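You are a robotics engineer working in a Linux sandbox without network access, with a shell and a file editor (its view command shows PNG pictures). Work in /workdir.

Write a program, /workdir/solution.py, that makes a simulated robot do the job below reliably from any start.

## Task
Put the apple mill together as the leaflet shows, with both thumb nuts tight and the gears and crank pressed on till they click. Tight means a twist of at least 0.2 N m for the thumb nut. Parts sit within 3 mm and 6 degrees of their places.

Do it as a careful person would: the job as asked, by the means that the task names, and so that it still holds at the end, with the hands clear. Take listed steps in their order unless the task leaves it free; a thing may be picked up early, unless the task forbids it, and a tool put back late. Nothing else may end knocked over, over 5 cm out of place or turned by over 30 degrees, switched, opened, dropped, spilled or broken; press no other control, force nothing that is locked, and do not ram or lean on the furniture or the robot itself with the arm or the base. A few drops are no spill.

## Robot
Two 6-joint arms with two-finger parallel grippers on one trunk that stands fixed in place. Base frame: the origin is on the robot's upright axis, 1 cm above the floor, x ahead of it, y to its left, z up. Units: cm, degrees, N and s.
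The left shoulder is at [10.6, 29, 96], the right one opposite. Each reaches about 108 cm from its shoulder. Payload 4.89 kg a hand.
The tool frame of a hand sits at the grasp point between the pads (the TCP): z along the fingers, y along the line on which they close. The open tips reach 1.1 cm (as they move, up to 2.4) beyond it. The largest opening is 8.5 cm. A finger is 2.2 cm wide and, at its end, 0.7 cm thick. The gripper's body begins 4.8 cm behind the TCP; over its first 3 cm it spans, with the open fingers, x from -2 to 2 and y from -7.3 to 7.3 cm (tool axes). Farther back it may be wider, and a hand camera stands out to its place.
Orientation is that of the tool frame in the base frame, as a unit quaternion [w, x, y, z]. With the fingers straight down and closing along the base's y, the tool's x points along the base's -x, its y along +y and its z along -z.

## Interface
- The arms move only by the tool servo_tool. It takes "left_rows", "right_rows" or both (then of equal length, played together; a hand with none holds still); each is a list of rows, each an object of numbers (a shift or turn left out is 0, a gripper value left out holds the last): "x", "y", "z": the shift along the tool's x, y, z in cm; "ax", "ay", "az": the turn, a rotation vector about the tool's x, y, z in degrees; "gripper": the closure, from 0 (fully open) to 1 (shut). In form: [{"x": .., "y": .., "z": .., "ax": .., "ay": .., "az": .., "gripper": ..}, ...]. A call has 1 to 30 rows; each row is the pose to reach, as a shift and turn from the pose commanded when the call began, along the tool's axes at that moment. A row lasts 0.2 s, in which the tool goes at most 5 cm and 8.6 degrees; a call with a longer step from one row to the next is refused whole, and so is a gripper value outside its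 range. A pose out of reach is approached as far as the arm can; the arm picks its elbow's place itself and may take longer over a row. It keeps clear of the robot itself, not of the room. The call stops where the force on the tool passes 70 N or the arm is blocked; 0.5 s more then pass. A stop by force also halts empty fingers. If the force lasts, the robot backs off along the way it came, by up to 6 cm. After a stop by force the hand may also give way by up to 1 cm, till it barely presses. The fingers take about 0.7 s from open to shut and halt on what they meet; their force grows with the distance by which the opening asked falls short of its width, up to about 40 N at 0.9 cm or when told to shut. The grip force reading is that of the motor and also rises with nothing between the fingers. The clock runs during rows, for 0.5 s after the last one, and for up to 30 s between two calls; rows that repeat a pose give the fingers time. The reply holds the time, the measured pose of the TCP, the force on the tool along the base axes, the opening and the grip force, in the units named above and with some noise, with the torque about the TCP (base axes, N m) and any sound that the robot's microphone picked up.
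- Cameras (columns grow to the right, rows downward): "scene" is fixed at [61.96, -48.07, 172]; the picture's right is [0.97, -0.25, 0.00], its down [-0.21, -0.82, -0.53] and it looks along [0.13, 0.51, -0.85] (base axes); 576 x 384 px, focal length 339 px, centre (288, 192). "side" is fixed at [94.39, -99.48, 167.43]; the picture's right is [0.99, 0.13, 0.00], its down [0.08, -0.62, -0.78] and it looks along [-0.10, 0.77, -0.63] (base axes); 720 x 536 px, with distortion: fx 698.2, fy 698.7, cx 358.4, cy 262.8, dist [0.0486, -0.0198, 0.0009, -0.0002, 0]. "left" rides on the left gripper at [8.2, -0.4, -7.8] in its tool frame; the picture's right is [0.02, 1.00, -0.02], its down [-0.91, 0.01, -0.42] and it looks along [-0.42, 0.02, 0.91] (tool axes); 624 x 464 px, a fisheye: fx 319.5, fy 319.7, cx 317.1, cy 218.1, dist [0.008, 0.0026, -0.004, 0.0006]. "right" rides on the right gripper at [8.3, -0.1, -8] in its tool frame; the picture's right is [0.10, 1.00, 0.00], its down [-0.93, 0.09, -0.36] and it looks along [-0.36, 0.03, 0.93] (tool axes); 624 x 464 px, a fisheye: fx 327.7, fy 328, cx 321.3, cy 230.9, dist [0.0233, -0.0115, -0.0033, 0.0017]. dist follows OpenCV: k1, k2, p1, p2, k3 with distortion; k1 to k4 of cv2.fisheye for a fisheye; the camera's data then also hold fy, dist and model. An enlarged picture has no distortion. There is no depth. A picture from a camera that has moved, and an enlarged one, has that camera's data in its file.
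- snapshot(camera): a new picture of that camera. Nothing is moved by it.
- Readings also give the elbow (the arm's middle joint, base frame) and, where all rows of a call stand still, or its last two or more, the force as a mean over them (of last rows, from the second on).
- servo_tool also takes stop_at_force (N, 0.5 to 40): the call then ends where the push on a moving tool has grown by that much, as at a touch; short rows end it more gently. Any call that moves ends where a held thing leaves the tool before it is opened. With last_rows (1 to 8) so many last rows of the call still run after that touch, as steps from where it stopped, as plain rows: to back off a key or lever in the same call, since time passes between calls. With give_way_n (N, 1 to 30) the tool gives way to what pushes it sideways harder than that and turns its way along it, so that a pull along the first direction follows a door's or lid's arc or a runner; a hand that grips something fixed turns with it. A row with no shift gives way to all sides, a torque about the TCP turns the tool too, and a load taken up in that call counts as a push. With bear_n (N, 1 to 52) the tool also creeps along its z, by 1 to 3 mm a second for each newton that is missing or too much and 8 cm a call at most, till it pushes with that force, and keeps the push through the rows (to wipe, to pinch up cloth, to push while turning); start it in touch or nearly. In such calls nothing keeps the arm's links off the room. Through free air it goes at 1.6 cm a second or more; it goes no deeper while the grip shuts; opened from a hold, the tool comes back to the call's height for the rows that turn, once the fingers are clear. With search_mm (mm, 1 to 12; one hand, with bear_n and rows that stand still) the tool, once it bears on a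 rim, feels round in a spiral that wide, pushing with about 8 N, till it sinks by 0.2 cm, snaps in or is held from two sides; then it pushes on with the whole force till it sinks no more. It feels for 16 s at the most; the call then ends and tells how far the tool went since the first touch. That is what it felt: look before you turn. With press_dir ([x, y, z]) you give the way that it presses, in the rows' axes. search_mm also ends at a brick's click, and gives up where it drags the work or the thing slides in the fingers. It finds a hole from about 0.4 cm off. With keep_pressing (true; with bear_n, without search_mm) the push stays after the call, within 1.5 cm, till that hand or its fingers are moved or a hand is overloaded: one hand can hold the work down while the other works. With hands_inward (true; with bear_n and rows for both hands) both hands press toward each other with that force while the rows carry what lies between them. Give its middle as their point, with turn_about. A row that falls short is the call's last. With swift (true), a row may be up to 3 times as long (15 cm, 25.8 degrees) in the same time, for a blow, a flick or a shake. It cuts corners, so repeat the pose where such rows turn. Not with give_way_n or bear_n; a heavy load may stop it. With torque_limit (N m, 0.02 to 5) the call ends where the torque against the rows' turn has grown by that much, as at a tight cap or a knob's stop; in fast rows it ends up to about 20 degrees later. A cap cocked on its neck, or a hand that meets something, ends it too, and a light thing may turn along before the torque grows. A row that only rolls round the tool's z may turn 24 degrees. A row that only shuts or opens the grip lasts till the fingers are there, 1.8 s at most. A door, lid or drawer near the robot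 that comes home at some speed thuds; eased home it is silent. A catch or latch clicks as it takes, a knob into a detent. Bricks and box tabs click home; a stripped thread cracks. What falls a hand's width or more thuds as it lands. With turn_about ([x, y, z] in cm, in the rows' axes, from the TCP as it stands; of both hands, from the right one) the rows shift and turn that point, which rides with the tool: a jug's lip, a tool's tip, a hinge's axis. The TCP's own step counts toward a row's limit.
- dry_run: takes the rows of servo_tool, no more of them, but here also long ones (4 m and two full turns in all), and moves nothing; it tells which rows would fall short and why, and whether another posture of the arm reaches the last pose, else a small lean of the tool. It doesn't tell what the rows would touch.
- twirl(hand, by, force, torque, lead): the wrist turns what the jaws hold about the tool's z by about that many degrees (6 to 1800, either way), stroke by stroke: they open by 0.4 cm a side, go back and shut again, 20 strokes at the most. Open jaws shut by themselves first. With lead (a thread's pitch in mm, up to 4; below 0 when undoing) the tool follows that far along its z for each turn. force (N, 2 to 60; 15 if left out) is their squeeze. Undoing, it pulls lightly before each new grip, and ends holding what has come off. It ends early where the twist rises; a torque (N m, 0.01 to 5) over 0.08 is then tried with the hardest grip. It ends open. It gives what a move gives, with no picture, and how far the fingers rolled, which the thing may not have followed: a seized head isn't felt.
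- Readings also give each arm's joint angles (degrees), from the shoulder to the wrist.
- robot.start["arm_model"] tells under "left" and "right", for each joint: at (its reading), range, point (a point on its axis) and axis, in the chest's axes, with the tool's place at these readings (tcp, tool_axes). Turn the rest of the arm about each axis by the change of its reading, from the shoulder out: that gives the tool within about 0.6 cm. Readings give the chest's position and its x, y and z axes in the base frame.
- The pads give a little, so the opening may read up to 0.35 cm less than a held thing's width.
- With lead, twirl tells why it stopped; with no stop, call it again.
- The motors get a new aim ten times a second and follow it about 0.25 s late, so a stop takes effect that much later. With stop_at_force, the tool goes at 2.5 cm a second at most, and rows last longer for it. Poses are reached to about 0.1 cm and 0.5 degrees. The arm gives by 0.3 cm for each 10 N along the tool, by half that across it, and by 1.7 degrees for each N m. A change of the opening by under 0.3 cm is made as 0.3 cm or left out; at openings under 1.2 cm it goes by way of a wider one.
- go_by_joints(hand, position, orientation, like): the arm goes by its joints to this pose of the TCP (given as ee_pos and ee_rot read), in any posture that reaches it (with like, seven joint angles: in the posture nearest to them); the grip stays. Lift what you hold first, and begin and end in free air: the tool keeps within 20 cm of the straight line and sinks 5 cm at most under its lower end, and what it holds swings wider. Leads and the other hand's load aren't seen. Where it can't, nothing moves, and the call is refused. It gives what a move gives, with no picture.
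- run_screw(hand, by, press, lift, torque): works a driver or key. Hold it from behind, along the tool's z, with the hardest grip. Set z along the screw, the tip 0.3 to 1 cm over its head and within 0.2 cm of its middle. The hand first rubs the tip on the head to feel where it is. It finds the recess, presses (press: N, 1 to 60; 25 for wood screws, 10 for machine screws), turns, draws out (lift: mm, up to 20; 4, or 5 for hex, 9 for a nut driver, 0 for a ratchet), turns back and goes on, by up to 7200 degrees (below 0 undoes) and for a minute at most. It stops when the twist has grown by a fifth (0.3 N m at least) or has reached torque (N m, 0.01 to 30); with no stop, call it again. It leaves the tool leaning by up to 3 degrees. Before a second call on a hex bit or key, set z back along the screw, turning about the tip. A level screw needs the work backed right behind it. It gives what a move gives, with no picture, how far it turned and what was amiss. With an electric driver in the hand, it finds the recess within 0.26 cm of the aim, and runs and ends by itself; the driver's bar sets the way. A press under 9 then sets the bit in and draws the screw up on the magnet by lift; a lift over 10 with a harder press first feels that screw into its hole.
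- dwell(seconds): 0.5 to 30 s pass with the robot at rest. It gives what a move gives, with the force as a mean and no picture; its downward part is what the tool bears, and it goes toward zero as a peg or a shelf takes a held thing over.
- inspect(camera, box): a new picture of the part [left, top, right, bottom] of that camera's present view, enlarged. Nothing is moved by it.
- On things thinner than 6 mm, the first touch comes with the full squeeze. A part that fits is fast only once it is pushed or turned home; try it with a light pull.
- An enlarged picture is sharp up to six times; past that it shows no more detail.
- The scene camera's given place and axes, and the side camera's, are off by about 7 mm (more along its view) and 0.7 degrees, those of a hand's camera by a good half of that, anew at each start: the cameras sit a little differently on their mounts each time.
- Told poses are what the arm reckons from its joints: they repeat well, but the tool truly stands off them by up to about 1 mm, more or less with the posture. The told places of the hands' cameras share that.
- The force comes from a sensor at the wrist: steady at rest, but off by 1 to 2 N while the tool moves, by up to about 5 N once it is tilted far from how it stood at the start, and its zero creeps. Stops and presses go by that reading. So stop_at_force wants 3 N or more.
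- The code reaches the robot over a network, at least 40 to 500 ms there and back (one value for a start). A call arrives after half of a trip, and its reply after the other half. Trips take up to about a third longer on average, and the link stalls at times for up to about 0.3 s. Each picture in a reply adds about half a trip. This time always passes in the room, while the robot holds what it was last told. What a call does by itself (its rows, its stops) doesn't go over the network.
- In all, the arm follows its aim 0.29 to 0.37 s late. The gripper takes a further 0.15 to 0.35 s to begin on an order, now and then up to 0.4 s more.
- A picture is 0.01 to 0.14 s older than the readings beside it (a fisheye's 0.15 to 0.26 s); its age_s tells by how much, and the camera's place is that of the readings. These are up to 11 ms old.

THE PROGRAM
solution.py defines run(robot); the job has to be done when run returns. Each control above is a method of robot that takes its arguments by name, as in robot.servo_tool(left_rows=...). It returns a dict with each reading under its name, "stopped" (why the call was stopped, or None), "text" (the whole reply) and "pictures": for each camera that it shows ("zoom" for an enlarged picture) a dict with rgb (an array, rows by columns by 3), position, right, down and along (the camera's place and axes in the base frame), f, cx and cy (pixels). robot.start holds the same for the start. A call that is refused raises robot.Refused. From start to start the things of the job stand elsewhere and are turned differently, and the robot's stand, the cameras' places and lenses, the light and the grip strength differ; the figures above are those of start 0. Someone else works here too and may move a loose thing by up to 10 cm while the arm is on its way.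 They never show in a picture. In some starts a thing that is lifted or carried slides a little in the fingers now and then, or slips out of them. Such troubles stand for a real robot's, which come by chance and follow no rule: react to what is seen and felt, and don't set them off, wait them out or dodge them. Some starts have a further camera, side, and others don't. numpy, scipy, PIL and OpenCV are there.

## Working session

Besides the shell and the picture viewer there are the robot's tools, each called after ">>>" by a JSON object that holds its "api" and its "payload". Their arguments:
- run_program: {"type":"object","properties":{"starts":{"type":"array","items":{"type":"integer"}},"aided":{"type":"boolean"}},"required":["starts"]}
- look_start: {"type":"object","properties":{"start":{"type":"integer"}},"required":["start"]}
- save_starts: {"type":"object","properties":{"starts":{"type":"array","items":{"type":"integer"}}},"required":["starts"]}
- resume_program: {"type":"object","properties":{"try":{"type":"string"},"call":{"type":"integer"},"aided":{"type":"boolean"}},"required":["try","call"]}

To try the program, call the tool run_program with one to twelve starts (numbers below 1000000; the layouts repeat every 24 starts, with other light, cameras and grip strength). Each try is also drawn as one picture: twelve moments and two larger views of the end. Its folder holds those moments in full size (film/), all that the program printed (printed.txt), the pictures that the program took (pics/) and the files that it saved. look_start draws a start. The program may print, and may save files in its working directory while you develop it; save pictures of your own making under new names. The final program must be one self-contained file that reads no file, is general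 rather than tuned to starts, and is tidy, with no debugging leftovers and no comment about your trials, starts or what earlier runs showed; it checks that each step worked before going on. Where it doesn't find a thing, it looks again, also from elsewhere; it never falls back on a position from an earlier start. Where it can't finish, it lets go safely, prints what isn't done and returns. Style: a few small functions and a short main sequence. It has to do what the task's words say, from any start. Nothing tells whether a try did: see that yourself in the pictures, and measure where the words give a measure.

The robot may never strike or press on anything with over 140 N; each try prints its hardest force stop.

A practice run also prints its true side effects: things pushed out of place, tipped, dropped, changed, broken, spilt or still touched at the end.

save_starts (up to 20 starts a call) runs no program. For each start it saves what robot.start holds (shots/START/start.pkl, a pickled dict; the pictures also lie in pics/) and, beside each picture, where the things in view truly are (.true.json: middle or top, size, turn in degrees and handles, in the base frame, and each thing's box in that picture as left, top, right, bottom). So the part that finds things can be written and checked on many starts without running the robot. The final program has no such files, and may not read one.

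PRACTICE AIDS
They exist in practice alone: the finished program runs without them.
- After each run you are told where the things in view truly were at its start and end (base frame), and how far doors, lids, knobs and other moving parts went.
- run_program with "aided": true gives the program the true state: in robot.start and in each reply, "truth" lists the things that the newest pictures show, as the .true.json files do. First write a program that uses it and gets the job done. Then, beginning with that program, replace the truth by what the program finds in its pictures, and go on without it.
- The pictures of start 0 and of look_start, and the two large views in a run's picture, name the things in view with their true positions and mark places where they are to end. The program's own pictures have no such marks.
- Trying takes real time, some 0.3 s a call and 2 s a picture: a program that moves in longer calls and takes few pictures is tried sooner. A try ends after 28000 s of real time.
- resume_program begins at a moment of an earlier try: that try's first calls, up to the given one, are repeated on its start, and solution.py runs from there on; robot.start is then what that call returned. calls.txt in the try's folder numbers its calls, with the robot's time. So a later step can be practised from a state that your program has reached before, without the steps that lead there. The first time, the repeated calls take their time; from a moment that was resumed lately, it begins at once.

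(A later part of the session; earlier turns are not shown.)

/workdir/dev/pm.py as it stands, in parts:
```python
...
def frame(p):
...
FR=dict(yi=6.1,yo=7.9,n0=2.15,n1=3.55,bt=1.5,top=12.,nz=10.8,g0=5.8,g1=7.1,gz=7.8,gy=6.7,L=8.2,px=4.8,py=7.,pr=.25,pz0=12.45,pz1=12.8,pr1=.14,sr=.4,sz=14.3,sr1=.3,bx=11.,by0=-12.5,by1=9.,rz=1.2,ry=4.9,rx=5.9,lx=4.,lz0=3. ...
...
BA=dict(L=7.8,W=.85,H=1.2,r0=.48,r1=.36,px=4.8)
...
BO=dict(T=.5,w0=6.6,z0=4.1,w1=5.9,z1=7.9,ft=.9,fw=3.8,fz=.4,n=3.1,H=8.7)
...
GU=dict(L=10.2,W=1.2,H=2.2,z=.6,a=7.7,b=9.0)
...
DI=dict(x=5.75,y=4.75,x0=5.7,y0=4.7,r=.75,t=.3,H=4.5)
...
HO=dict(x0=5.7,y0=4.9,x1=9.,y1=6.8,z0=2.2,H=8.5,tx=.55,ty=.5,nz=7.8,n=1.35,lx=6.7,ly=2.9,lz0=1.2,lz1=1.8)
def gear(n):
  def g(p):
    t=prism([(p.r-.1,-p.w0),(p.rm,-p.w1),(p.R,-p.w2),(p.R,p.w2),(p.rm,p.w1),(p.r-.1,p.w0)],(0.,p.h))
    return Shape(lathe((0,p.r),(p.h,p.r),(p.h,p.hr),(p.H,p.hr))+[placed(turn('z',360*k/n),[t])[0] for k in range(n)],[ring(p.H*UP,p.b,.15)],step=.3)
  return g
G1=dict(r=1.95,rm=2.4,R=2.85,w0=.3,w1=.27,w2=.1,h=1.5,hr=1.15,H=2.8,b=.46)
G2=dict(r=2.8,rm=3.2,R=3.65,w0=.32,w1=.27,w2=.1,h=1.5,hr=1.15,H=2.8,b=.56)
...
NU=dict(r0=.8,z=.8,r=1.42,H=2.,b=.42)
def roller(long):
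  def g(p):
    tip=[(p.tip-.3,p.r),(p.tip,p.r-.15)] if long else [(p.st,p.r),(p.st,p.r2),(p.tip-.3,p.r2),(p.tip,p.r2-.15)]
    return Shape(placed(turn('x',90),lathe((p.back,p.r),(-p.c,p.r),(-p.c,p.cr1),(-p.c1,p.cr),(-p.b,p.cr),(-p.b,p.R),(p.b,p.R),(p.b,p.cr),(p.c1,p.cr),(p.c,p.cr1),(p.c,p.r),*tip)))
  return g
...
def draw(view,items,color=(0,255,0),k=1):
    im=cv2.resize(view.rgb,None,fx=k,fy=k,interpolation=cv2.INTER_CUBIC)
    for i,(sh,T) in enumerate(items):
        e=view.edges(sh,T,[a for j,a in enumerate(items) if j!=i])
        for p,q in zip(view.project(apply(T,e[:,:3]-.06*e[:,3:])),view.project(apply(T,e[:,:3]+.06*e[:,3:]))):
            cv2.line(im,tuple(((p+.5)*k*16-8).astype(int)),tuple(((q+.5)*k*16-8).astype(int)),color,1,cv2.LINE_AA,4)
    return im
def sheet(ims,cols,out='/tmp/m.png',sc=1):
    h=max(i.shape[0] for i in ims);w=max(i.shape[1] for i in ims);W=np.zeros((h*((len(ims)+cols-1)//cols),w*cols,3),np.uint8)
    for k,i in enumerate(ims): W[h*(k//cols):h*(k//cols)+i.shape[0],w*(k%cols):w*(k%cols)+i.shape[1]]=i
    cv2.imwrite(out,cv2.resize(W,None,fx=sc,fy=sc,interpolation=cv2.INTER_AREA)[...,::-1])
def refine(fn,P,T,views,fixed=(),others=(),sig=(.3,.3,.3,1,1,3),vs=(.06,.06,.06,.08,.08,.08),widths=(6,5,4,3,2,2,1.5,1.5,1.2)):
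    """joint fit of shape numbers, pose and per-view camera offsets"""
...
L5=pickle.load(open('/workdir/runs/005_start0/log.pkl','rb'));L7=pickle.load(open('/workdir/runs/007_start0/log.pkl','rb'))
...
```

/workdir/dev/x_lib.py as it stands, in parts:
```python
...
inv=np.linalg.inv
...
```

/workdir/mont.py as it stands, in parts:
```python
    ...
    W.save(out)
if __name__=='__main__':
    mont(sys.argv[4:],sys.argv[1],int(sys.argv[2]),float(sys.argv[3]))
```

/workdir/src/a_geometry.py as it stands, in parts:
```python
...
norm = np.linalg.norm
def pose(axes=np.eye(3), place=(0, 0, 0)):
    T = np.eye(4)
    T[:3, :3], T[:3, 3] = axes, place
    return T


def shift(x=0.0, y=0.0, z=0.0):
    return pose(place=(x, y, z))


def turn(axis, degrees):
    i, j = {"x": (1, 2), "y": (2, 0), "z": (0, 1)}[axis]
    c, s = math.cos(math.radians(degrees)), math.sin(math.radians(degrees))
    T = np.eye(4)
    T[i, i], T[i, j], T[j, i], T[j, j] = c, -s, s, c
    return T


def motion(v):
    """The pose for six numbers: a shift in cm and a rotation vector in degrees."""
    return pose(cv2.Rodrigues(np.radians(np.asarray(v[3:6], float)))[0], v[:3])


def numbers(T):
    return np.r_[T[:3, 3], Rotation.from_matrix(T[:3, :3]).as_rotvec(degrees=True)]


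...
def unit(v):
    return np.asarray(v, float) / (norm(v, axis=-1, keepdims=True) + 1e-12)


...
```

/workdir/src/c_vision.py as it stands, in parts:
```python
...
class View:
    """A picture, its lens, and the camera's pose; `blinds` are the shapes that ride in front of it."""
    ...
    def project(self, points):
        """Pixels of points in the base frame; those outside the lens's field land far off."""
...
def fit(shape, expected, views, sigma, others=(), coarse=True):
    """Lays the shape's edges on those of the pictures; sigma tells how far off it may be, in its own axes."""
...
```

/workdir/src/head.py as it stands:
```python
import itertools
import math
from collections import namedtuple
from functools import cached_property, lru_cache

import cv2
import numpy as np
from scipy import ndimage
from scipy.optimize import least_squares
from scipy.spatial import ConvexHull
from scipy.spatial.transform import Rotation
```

View /tmp/m.png

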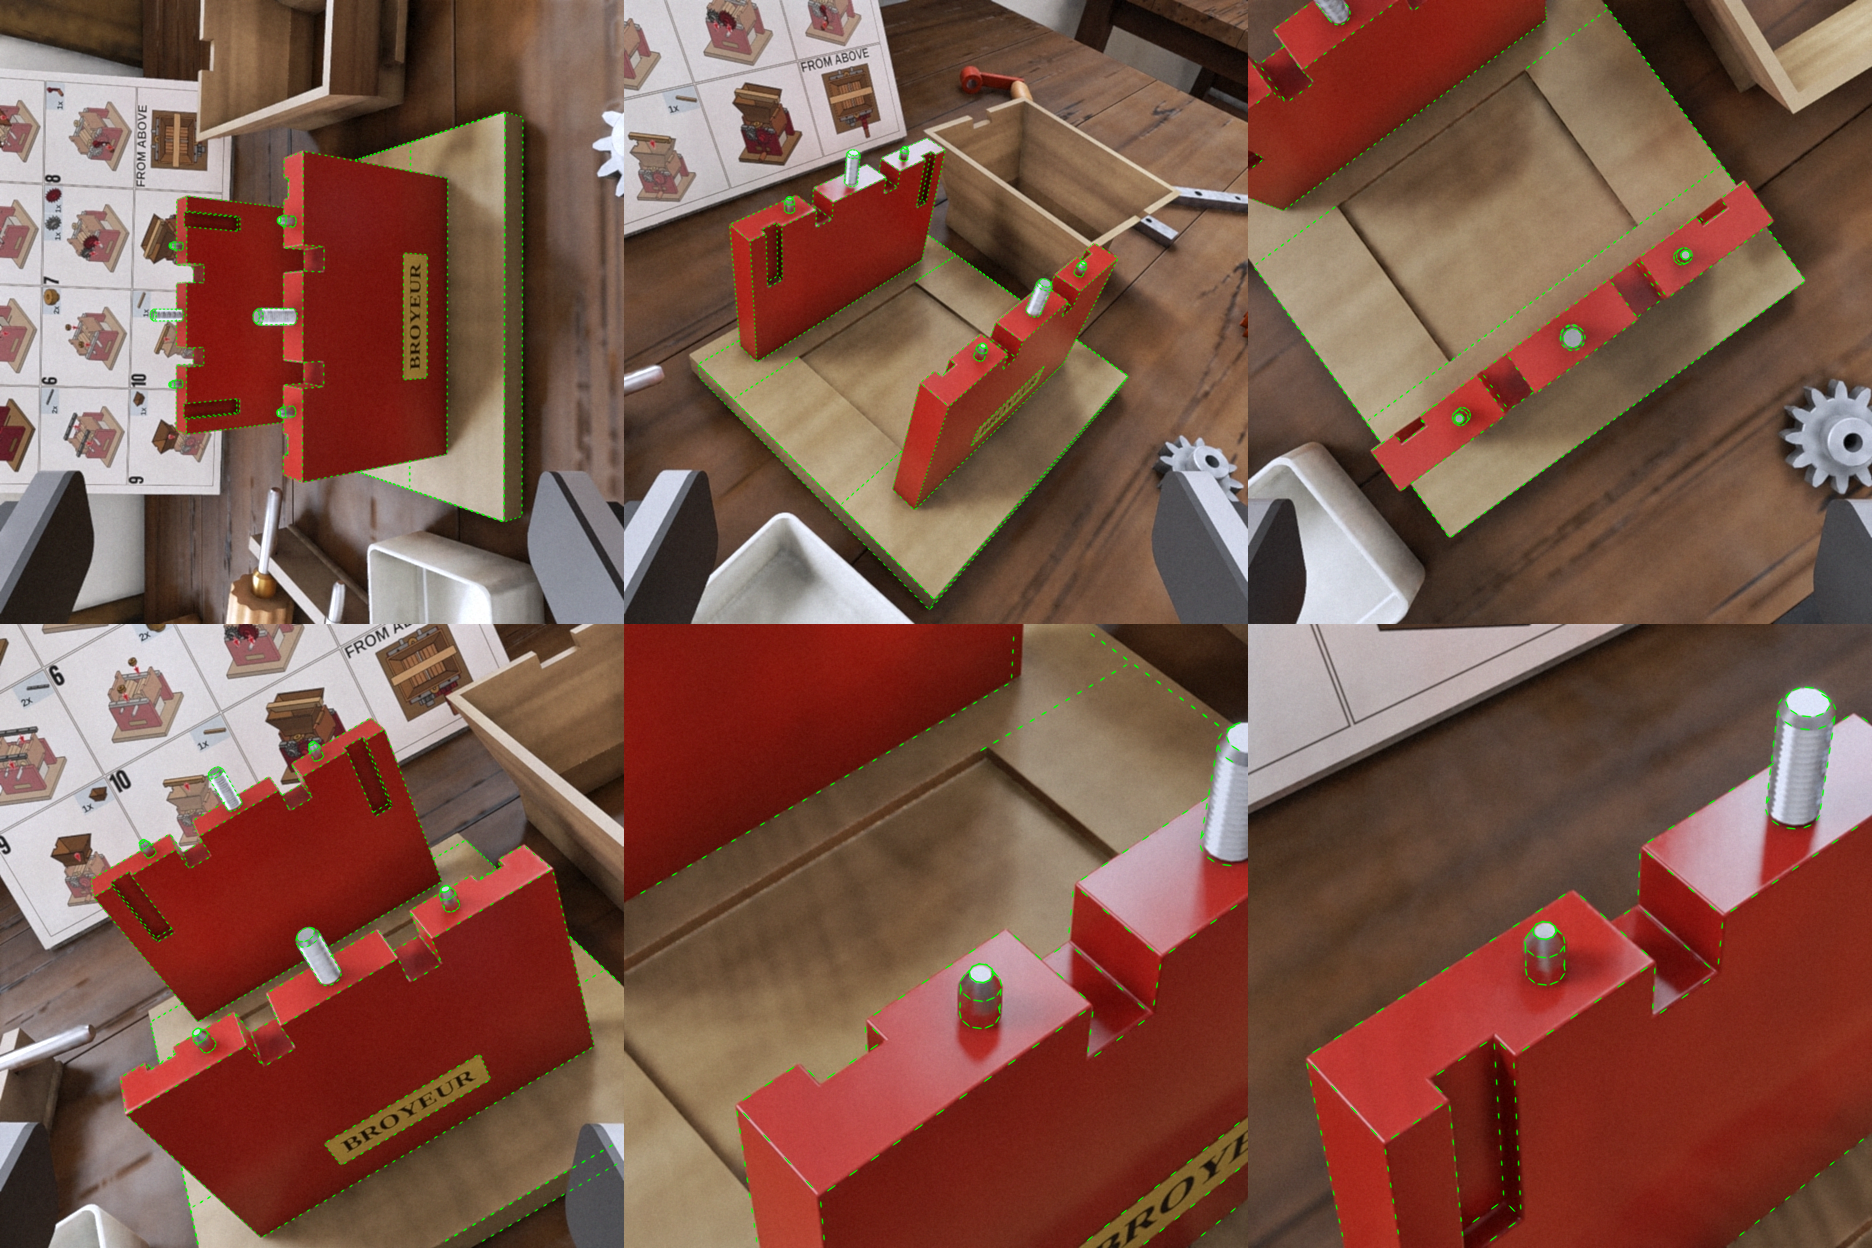

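```bash
cd /workdir/dev; cat > ba.py <<'E'
from pm import *
from scipy.sparse import lil_matrix
S=[(k,i,s) for k,L in(('5',L5),('7',L7)) for i,s in enumerate(L) if s['hand'] in('left','right')]
V=[View(s['pic'],hand=s['hand']) for _,_,s in S]
sift=cv2.SIFT_create(contrastThreshold=0.015);K=[]
def rays(v,px):
    xy=(px-v.centre)/v.f
    if v.model=='fisheye': xy=cv2.fisheye.undistortPoints(xy[None],np.eye(3),np.array(v.dist,float))[0]
    return unit(np.c_[xy,np.ones(len(xy))])
for v in V:
    k,d=sift.detectAndCompute(cv2.cvtColor(v.rgb,cv2.COLOR_RGB2GRAY),None)
    px=np.array([a.pt for a in k])-0.25;d=np.sqrt(d/d.sum(1,keepdims=True));K.append((px,d,rays(v,px)))
M=[];bf=cv2.BFMatcher()
def tri(A,B,a,b):
    a=a@A[:3,:3].T;b=b@B[:3,:3].T;t=B[:3,3]-A[:3,3];n=np.cross(a,b);s=norm(n,axis=1)
    la=(np.cross(t,b)*n).sum(1)/s**2;lb=(np.cross(t,a)*n).sum(1)/s**2
    return n@t/s,la,lb,s
for i in range(len(V)):
    for j in range(i):
        if norm(V[i].pose[:3,3]-V[j].pose[:3,3])<3 or V[i].pose[:3,2]@V[j].pose[:3,2]<.55: continue
        m=np.array([(a.queryIdx,a.trainIdx) for a,b in bf.knnMatch(K[i][1],K[j][1],k=2) if a.distance<.72*b.distance])
        if len(m)<8: continue
        a,b=K[i][2][m[:,0]],K[j][2][m[:,1]];d,la,lb,s=tri(V[i].pose,V[j].pose,a,b)
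        z=V[i].pose[2,3]+la*(a@V[i].pose[2,:3])
        ok=(abs(d)<1.2)&(la>15)&(lb>15)&(la<70)&(s>.12)&(z>71)
        if ok.sum()>=8: M.append((i,j,a[ok],b[ok]))
print(len(M),sum(len(m[2]) for m in M))
# views taken from the same place share one arm error
G=[];keys={}
for v in V: G.append(keys.setdefault(tuple((v.told[:3,3]*5).round()),len(keys)))
def poses(x): 
    return [v.told@motion(x[:6] if v.hand=='left' else x[6:12])@motion(x[12+6*g:18+6*g]) if len(x)>12 else v.told@motion(x[:6] if v.hand=='left' else x[6:12]) for v,g in zip(V,G)]
def res(x):
    P=poses(x);r=[]
    for i,j,a,b in M:
        d,la,lb,s=tri(P[i],P[j],a,b);r.append(d/np.hypot(la/V[i].f[0],lb/V[j].f[0])/.5)
    r=np.concatenate(r);r=np.sign(r)*np.sqrt(np.log1p(r*r/2)*2)
    return np.r_[r,x[:12]/.4,x[12:]/.05]
x=least_squares(res,np.zeros(12)).x;print(x.round(3),np.median(abs(res(x))))
sp=lil_matrix((len(res(np.zeros(12+6*len(keys)))),12+6*len(keys)));o=0
for i,j,a,b in M:
    sp[o:o+len(a),:12]=1
    for k in(i,j): sp[o:o+len(a),12+6*G[k]:18+6*G[k]]=1
    o+=len(a)
for k in range(sp.shape[1]): sp[o+k,k]=1
x=least_squares(res,np.r_[x,np.zeros(6*len(keys))],jac_sparsity=sp,max_nfev=40).x;print(x[:12].round(3),np.median(abs(res(x))),x[12:].reshape(-1,6).std(0).round(3))
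P=poses(x);Z=[]
for i,j,a,b in M:
    d,la,lb,s=tri(P[i],P[j],a,b);Z.append((P[i][:3,3]+la[:,None]*(a@P[i][:3,:3].T))[(abs(d)<.05)&(s>.3)])
Z=np.vstack(Z);Z=Z[abs(Z[:,2]-73)<.4];print(len(Z),np.median(Z[:,2]),Z[:,2].std(),np.linalg.lstsq(np.c_[Z[:,:2]-(80,0),np.ones(len(Z))],Z[:,2],rcond=None)[0])
pickle.dump({(k,i):p for (k,i,_),p in zip(S,P)},open('poses.pkl','wb'))
E
time python3 ba.py
```

```text
255 10061
[ 0.166 -0.091 -0.147  0.003 -0.2    0.174 -0.124  0.352  0.566  0.011  0.436 -0.297] 0.5988466942703387
[ 0.21  -0.07  -0.099 -0.031 -0.284  0.175  0.003  0.262  0.633 -0.106  0.344 -0.338] 0.36313183092344364 [0.023 0.02  0.031 0.011 0.018 0.015]
821 72.93237736709419 0.09791782095058045 [ 0.00129168 -0.00055973 72.94809049]
real	0m47.286s
user	1m8.079s
sys	0m1.874s
```

```bash
cd /workdir/dev; cat >> pm.py <<'E'
def views(*ids):
    PO=pickle.load(open('/workdir/dev/poses.pkl','rb'));out=[]
    for i in ids:
        k=('5',i) if i<100 else ('7',i-100);v=View((L5 if i<100 else L7)[k[1]]['pic']);v.pose=PO[k];out.append(v)
    return out
E
cat > m1.py <<'E'
from pm import *
T=shift(83.6,11.18,72.96)@turn('z',-84)
FR.update(yi=6.2,yo=8,n0=2.26,n1=3.54,bt=1.6,top=12,nz=10.7,g0=6.05,g1=7.12,gz=7.9,gy=6.62,L=8.2,py=7.1,by0=-12.3,by1=9.2,lx=3.5,lz0=3.3,lz1=5.2,rz=1.3,sz=14.2)
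vs=views(1,3,5,7,9,10,11,13,14,15)
T=fit(frame(NS(**FR)),T,vs,(.2,.2,.02,.05,.05,.3)).pose
P,T,V=refine(frame,FR,T,vs,sig=(.3,.3,.03,.05,.05,1),vs=(.03,.03,.03,.03,.03,.03),widths=(8,6,5,4,3,2,2,1.5,1.5,1.2))
print(V.round(2))
sh=frame(NS(**P))
sheet([draw(vs[i],[(sh,T)]) for i in (0,2,5,6)],2)
E
python3 m1.py
```

```text
yi=6.22 yo=7.99 n0=2.25 n1=3.54 bt=1.60 top=11.95 nz=10.67 g0=6.07 g1=7.14 gz=7.84 gy=6.64 L=8.18 px=4.80 py=7.10 pr=0.28 pz0=12.34 pz1=12.78 pr1=0.15 sr=0.40 sz=14.08 sr1=0.30 bx=11.01 by0=-12.01 by1=9.52 rz=1.24 ry=4.83 rx=5.87 lx=3.53 lz0=3.31 lz1=5.17
  at [83.4  11.08 73.17] -84.33 up [0.    0.003 1.   ]
[[-0.    0.01  0.02 -0.01  0.    0.  ]
 [ 0.01 -0.01 -0.03  0.   -0.   -0.  ]
 [-0.02 -0.01  0.01  0.   -0.   -0.  ]
 [-0.01 -0.01 -0.01  0.    0.    0.  ]
 [-0.02 -0.01  0.02 -0.01 -0.    0.  ]
 [ 0.02  0.02 -0.05 -0.   -0.   -0.  ]
 [ 0.01 -0.01  0.03  0.    0.01 -0.01]
 [-0.02 -0.01  0.   -0.   -0.    0.  ]
 [ 0.01  0.01 -0.02 -0.01  0.   -0.  ]
 [-0.02 -0.    0.01  0.   -0.01 -0.01]]
```

View /tmp/m.png

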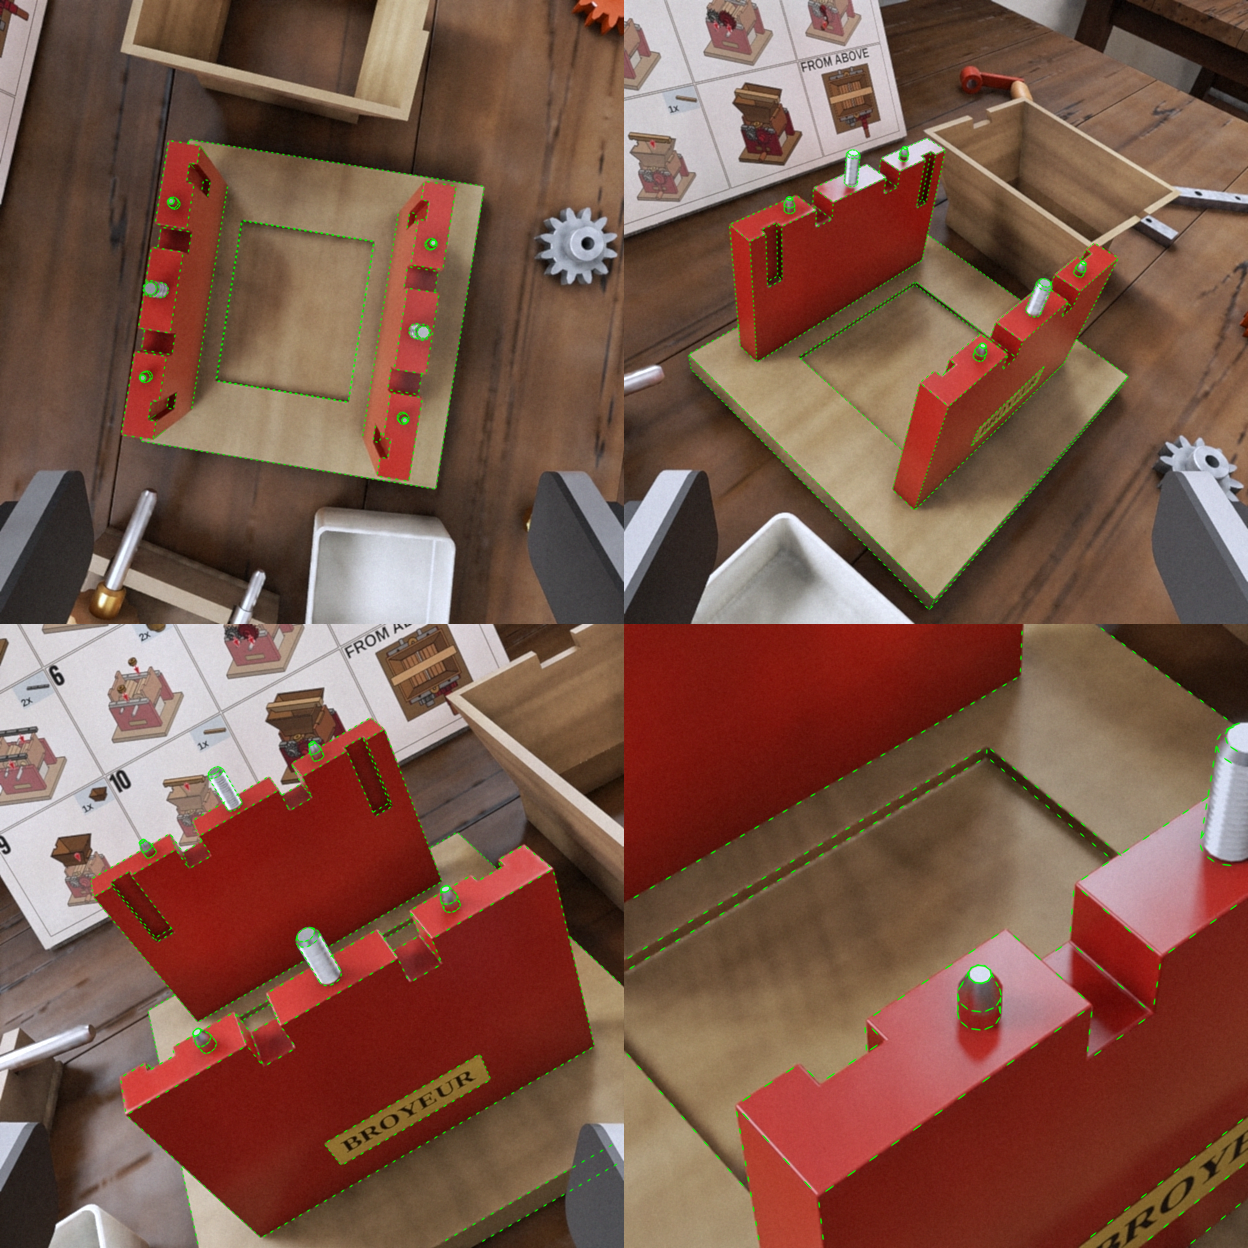

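```bash
cd /workdir/dev; cat > m2.py <<'E'
from pm import *
Z=72.98;ims=[]
def do(name,fn,P,T,ids,show,fixed=(),sig=(.3,.3,.02,.05,.05,1.5),**kw):
    vs=views(*ids);print(name)
    T=fit(fn(NS(**P)),T,vs,np.array(sig)*[.6,.6,1,1,1,1]).pose
    P,T,V=refine(fn,P,T,vs,fixed=fixed,sig=sig,vs=(.03,.03,.03,.03,.03,.03),widths=(10,8,6,5,4,3,2,2,1.5,1.5),**kw)
    sh=fn(NS(**P));print('  score',[round(fit(sh,T,[v],[.01]*6,coarse=False).score,2) for v in vs])
    for i in show: ims.append(draw(vs[ids.index(i)],[(sh,T)]))
    return P,T
at=lambda x,y,a:shift(x,y,Z)@turn('z',a)
if __name__=='__main__':
  do('bar',bar,BA,at(82.4,-30.9,-130),[44,45,46],[46])
  do('board',board,BO,at(63.9,40.7,-68),[26,27,104],[27,104])
  do('guard',guard,GU,at(67,57.9,174),[29,30,106,107],[106])
  do('dish',dish,DI,at(72.5,29.6,100),[23,24,1,5],[24])
  do('hopper',hopper,HO,at(88.5,-8.5,1),[48,49,50,109,110,5,3],[50,109,110])
  do('small',gear(12),G1,at(64.6,1.3,30),[32,33,34,112],[33])
  do('large',gear(16),G2,at(66.5,-18.3,68),[36,37,38,111],[37])
  do('nut',nut,NU,at(70.4,-34.7,0),[40,41,42],[42])
  do('nut',nut,NU,at(61.9,21.4,0),[108],[108])
  sheet(ims,4,sc=.75)
E
python3 m2.py
```

```text
bar
L=7.81 W=0.86 H=1.16 r0=0.44 r1=0.33 px=4.81
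  at [ 82.59 -30.96  73.05] -129.58 up [-0.  0.  1.]
  score [0.98, 0.91, 0.94]
board
T=0.50 w0=6.59 z0=4.02? w1=5.99 z1=7.80 ft=0.91 fw=3.99 fz=0.65 n=3.09 H=8.60
  at [63.97 40.69 72.99] -67.6 up [0.001 0.001 1.   ]
  score [0.88, 0.8, 0.77]
guard
L=10.21 W=1.21 H=2.15 z=0.49? a=7.69? b=8.73?
  at [67.11 57.99 73.03] 174.31 up [-0.001 -0.     1.   ]
  score [0.97, 0.95, 0.91, 0.7]
dish
x=5.77 y=4.77 x0=5.76 y0=4.67 r=0.50 t=0.27 H=4.38?
  at [72.62 29.55 72.99] 99.55 up [-0. -0.  1.]
  score [0.62, 0.59, 0.61, 0.45]
hopper
x0=5.98 y0=5.01 x1=9.01 y1=6.81 z0=2.31 H=8.50 tx=0.63 ty=0.62 nz=7.70 n=1.24 lx=6.82? ly=3.03 lz0=1.19 lz1=1.92
  at [88.64 -8.54 73.01] 1.12 up [0.002 0.001 1.   ]
  score [0.81, 0.75, 0.79, 0.71, 0.76, 0.69, 0.75]
small
r=2.00 rm=2.49 R=2.83 w0=0.33 w1=0.28 w2=0.09 h=1.39 hr=1.19 H=2.79 b=0.47
  at [64.77  1.26 73.  ] 30.42 up [ 0.001 -0.     1.   ]
  score [0.75, 0.6, 0.59, 0.63]
large
r=2.81 rm=3.33 R=3.67 w0=0.34 w1=0.27 w2=0.09 h=1.40 hr=1.20 H=2.76 b=0.63
  at [ 66.63 -18.36  73.  ] 68.49 up [ 0.    -0.001  1.   ]
  score [0.74, 0.56, 0.58, 0.61]
nut
r0=0.70? z=0.83? r=1.41 H=2.03? b=0.42
  at [ 70.54 -34.8   73.01] -0.0 up [-0. -0.  1.]
  score [0.6, 0.45, 0.38]
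nut
r0=0.76 z=0.80 r=1.44 H=2.01 b=0.42?
  at [61.98 21.55 73.01] 0.02 up [-0. -0.  1.]
  score [0.73]
```

View /tmp/m.png

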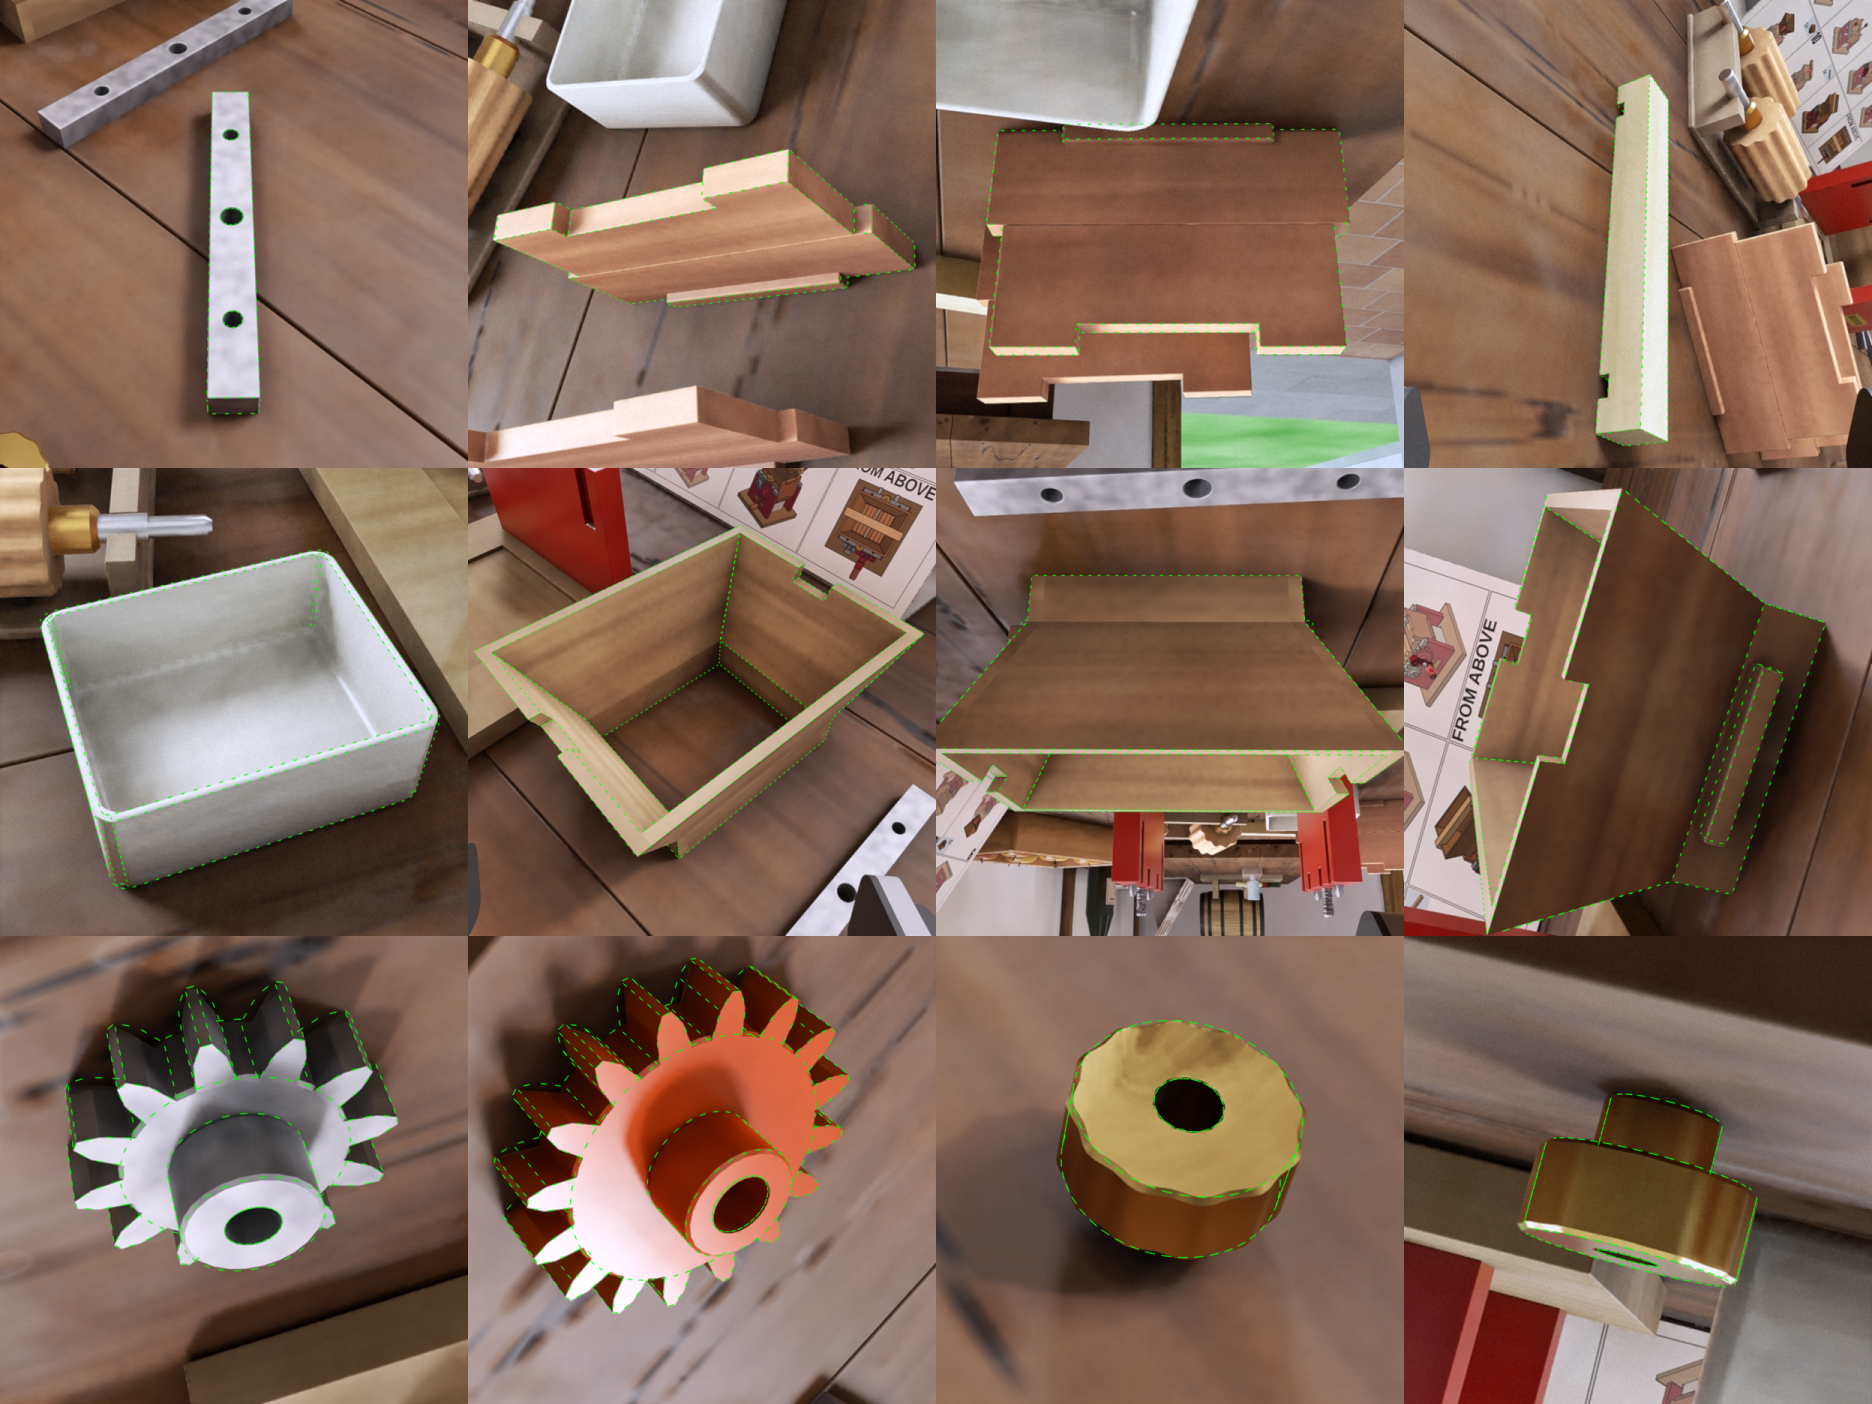

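```bash
cd /workdir/dev; cat > m3.py <<'E'
from m2 import *
from scipy.optimize import least_squares
S=(.3,.3,.1,.2,.2,1.5)
# truth gives the box middle of the rollers
P1,T1=do('long',roller(1),R1,at(91.1,36.8,-7)@shift(0,2,4),[17,18,20,21,100,101],[18,101],sig=S)
P2,T2=do('short',roller(0),R2,at(82.3,39,-7)@shift(0,.85,4),[17,18,20,21,102,103],[103],sig=S)
P3,T3=do('rest',rest,RE,at(87,39.2,-7),[17,18,20,21,100,101,102,103],[21],others=[(roller(1)(NS(**P1)),T1),(roller(0)(NS(**P2)),T2)])
print(numbers(inv(T3)@T1).round(2),numbers(inv(T3)@T2).round(2))
def tri(pairs):
    vs=views(*[p[0] for p in pairs])
    r=least_squares(lambda X:np.concatenate([v.project([X])[0]-p[1:] for v,p in zip(vs,pairs)]),(100,0,74));return r.x
k=1/.75
# crank: hub centre, handle end (pixels read from the montage)
hub=tri([(52,(1657-1404)*k,(1025-936)*k),(54,(783-468)*k,(1560-1404)*k),(53,310*k,(1678-1404)*k)])
end=tri([(52,(1580-1404)*k,(1310-936)*k),(54,(562-468)*k,(1706-1404)*k),(53,133*k,(1545-1404)*k)])
root=tri([(52,(1760-1404)*k,(1240-936)*k),(54,(778-468)*k,(1748-1404)*k),(53,105*k,(1700-1404)*k)])
z=unit(end-root);y=hub-root;y=unit(y-z*(y@z));T=pose(np.array([np.cross(y,z),y,z]).T,hub-1.1*z);print(hub,end,root,norm(hub-root))
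P,T=do('crank',crank,CR,T,[52,53,54],[52,53,54],sig=(.3,.3,.3,3,3,3));print(T.round(3))
sheet(ims,4,sc=.75)
E
python3 m3.py
```

```text
long
back=-9.67? r=0.50 c=5.87? c1=5.88 cr1=0.59? cr=0.99 b=4.16 R=2.67 tip=13.08
  at [91.29 38.44 77.06] -7.39 up [-0.    -0.008  1.   ]
  score [0.63, 0.68, 0.71, 0.66, 0.46, 0.31]
short
back=-9.63? r=0.57 c=5.95 c1=5.86 cr1=0.58? cr=1.00 b=4.17 R=2.68 tip=10.80 st=8.16 r2=0.41
  at [82.35 39.58 76.98] -7.33 up [-0.    -0.001  1.   ]
  score [0.67, 0.61, 0.71, 0.68, 0.42, 0.28]
rest
n0=3.80 n1=5.22 L=7.01 y0=6.52 y1=7.71 t=0.44 H=4.06 nz=3.72? bx=7.00 by=8.02
  at [86.95 39.04 73.03] -7.17 up [ 0. -0.  1.]
  score [0.6, 0.51, 0.6, 0.6, 0.61, 0.56, 0.72, 0.6]
[ 4.38 -0.05  4.03 -0.45  0.02 -0.21] [-4.63 -0.04  3.95 -0.02  0.02 -0.15]
[112.64406042 -25.15928772  74.52094449] [105.19356472 -27.29603008  74.1800398 ] [109.27720047 -30.29921847  74.24661505] 6.150600834011695
crank
r=1.30 h=2.18 w=0.78 L=6.87 a0=0.01 a1=0.65 d=6.15 h0=0.69 z1=1.95? h1=1.10 z2=5.17 z3=5.67 h3=0.79 b=0.61
  at [113.45 -25.84  74.47] -127.02 up [0.999 0.043 0.   ]
  score [0.71, 0.59, 0.69]
[[ -0.026   0.603  -0.797 113.448]
 [ -0.034   0.796   0.604 -25.837]
 [  0.999   0.043   0.     74.466]
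 [  0.      0.      0.      1.   ]]
```

View /tmp/m.png

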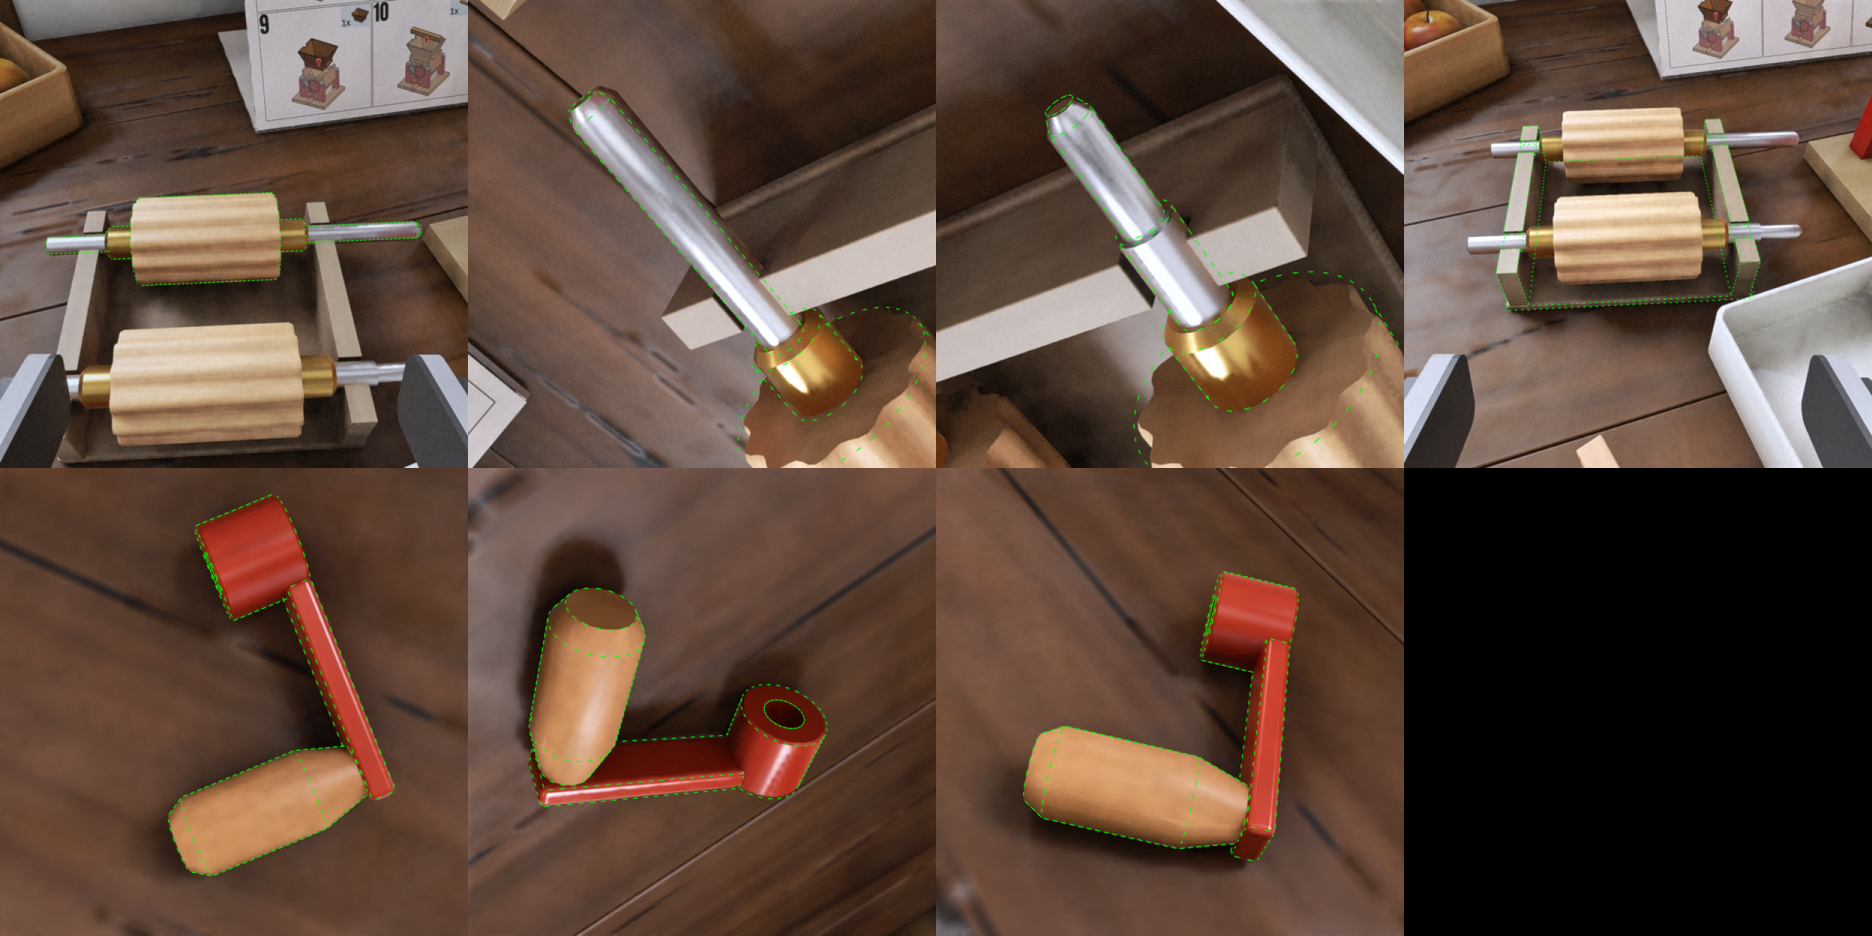

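```bash
cd /workdir/dev; cat > m3.py <<'E'
from m2 import *
S=(.3,.3,.1,.2,.2,1.5)
U=dict(r=.6,c=6.1,c1=5.8,cr1=.7,cr=1.,b=4.15,R=2.65,back=-9.65)
P1,T1=do('long',roller(1),dict(R1,**U,tip=13.1),at(91.29,38.44,-7.3)@shift(0,0,4),[17,18,20,21,100,101],[100,101],sig=(.05,.1,.05,.1,.1,.2))
P2,T2=do('short',roller(0),dict(R2,**U,tip=10.8,st=8.16,r2=.43),at(82.35,39.58,-7.3)@shift(0,0,4),[17,18,20,21,102,103],[102,103],sig=(.05,.1,.05,.1,.1,.2))
N={}
import glob,json
for L in(L5,L7):
    for s in L:
        for t in s['truth']: N[t['name']]=t
for f in glob.glob('/workdir/shots/*/pics/*.true.json'):
    for t in json.load(open(f))['things']:
        if t['name'] not in N or t['name'] in('leaflet',): print(f,t)
for k in N:
    if k in('leaflet',) or 'appl' in k or 'crate' in k: print(N[k])
print(list(N))
ims+=[L5[i]['pic']['rgb'] for i in(2,16,43)]+[L7[13]['pic']['rgb']]
sheet(ims,4,sc=.75)
E
python3 m3.py
```

```text
long
back=-9.62? r=0.59 c=6.12 c1=5.86 cr1=0.73 cr=0.99 b=4.17 R=2.68 tip=13.08
  at [91.3  38.45 76.99] -7.18 up [0. 0. 1.]
  score [0.72, 0.72, 0.67, 0.72, 0.5, 0.52]
short
back=-9.62? r=0.60 c=6.10 c1=5.85 cr1=0.74 cr=1.00 b=4.17 R=2.68 tip=10.76 st=8.14 r2=0.45
  at [82.36 39.58 77.  ] -7.24 up [-0. -0.  1.]
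  score [0.7, 0.62, 0.71, 0.68, 0.57, 0.47]
{'name': 'leaflet', 'centre': [116.1, 11.5, 86.3], 'size': [42.0, 19.3, 26.5], 'yaw': -88.0, 'tilt': 0, 'foot_top_z': [73.0, 99.6]}
['mill frame', 'pulp dish', 'long roller', 'short roller', 'scraper board', 'bearing bar', 'hopper', 'finger guard', 'large gear', 'small gear', 'crank', 'thumb nut', 'roller rest', 'leaflet']
```

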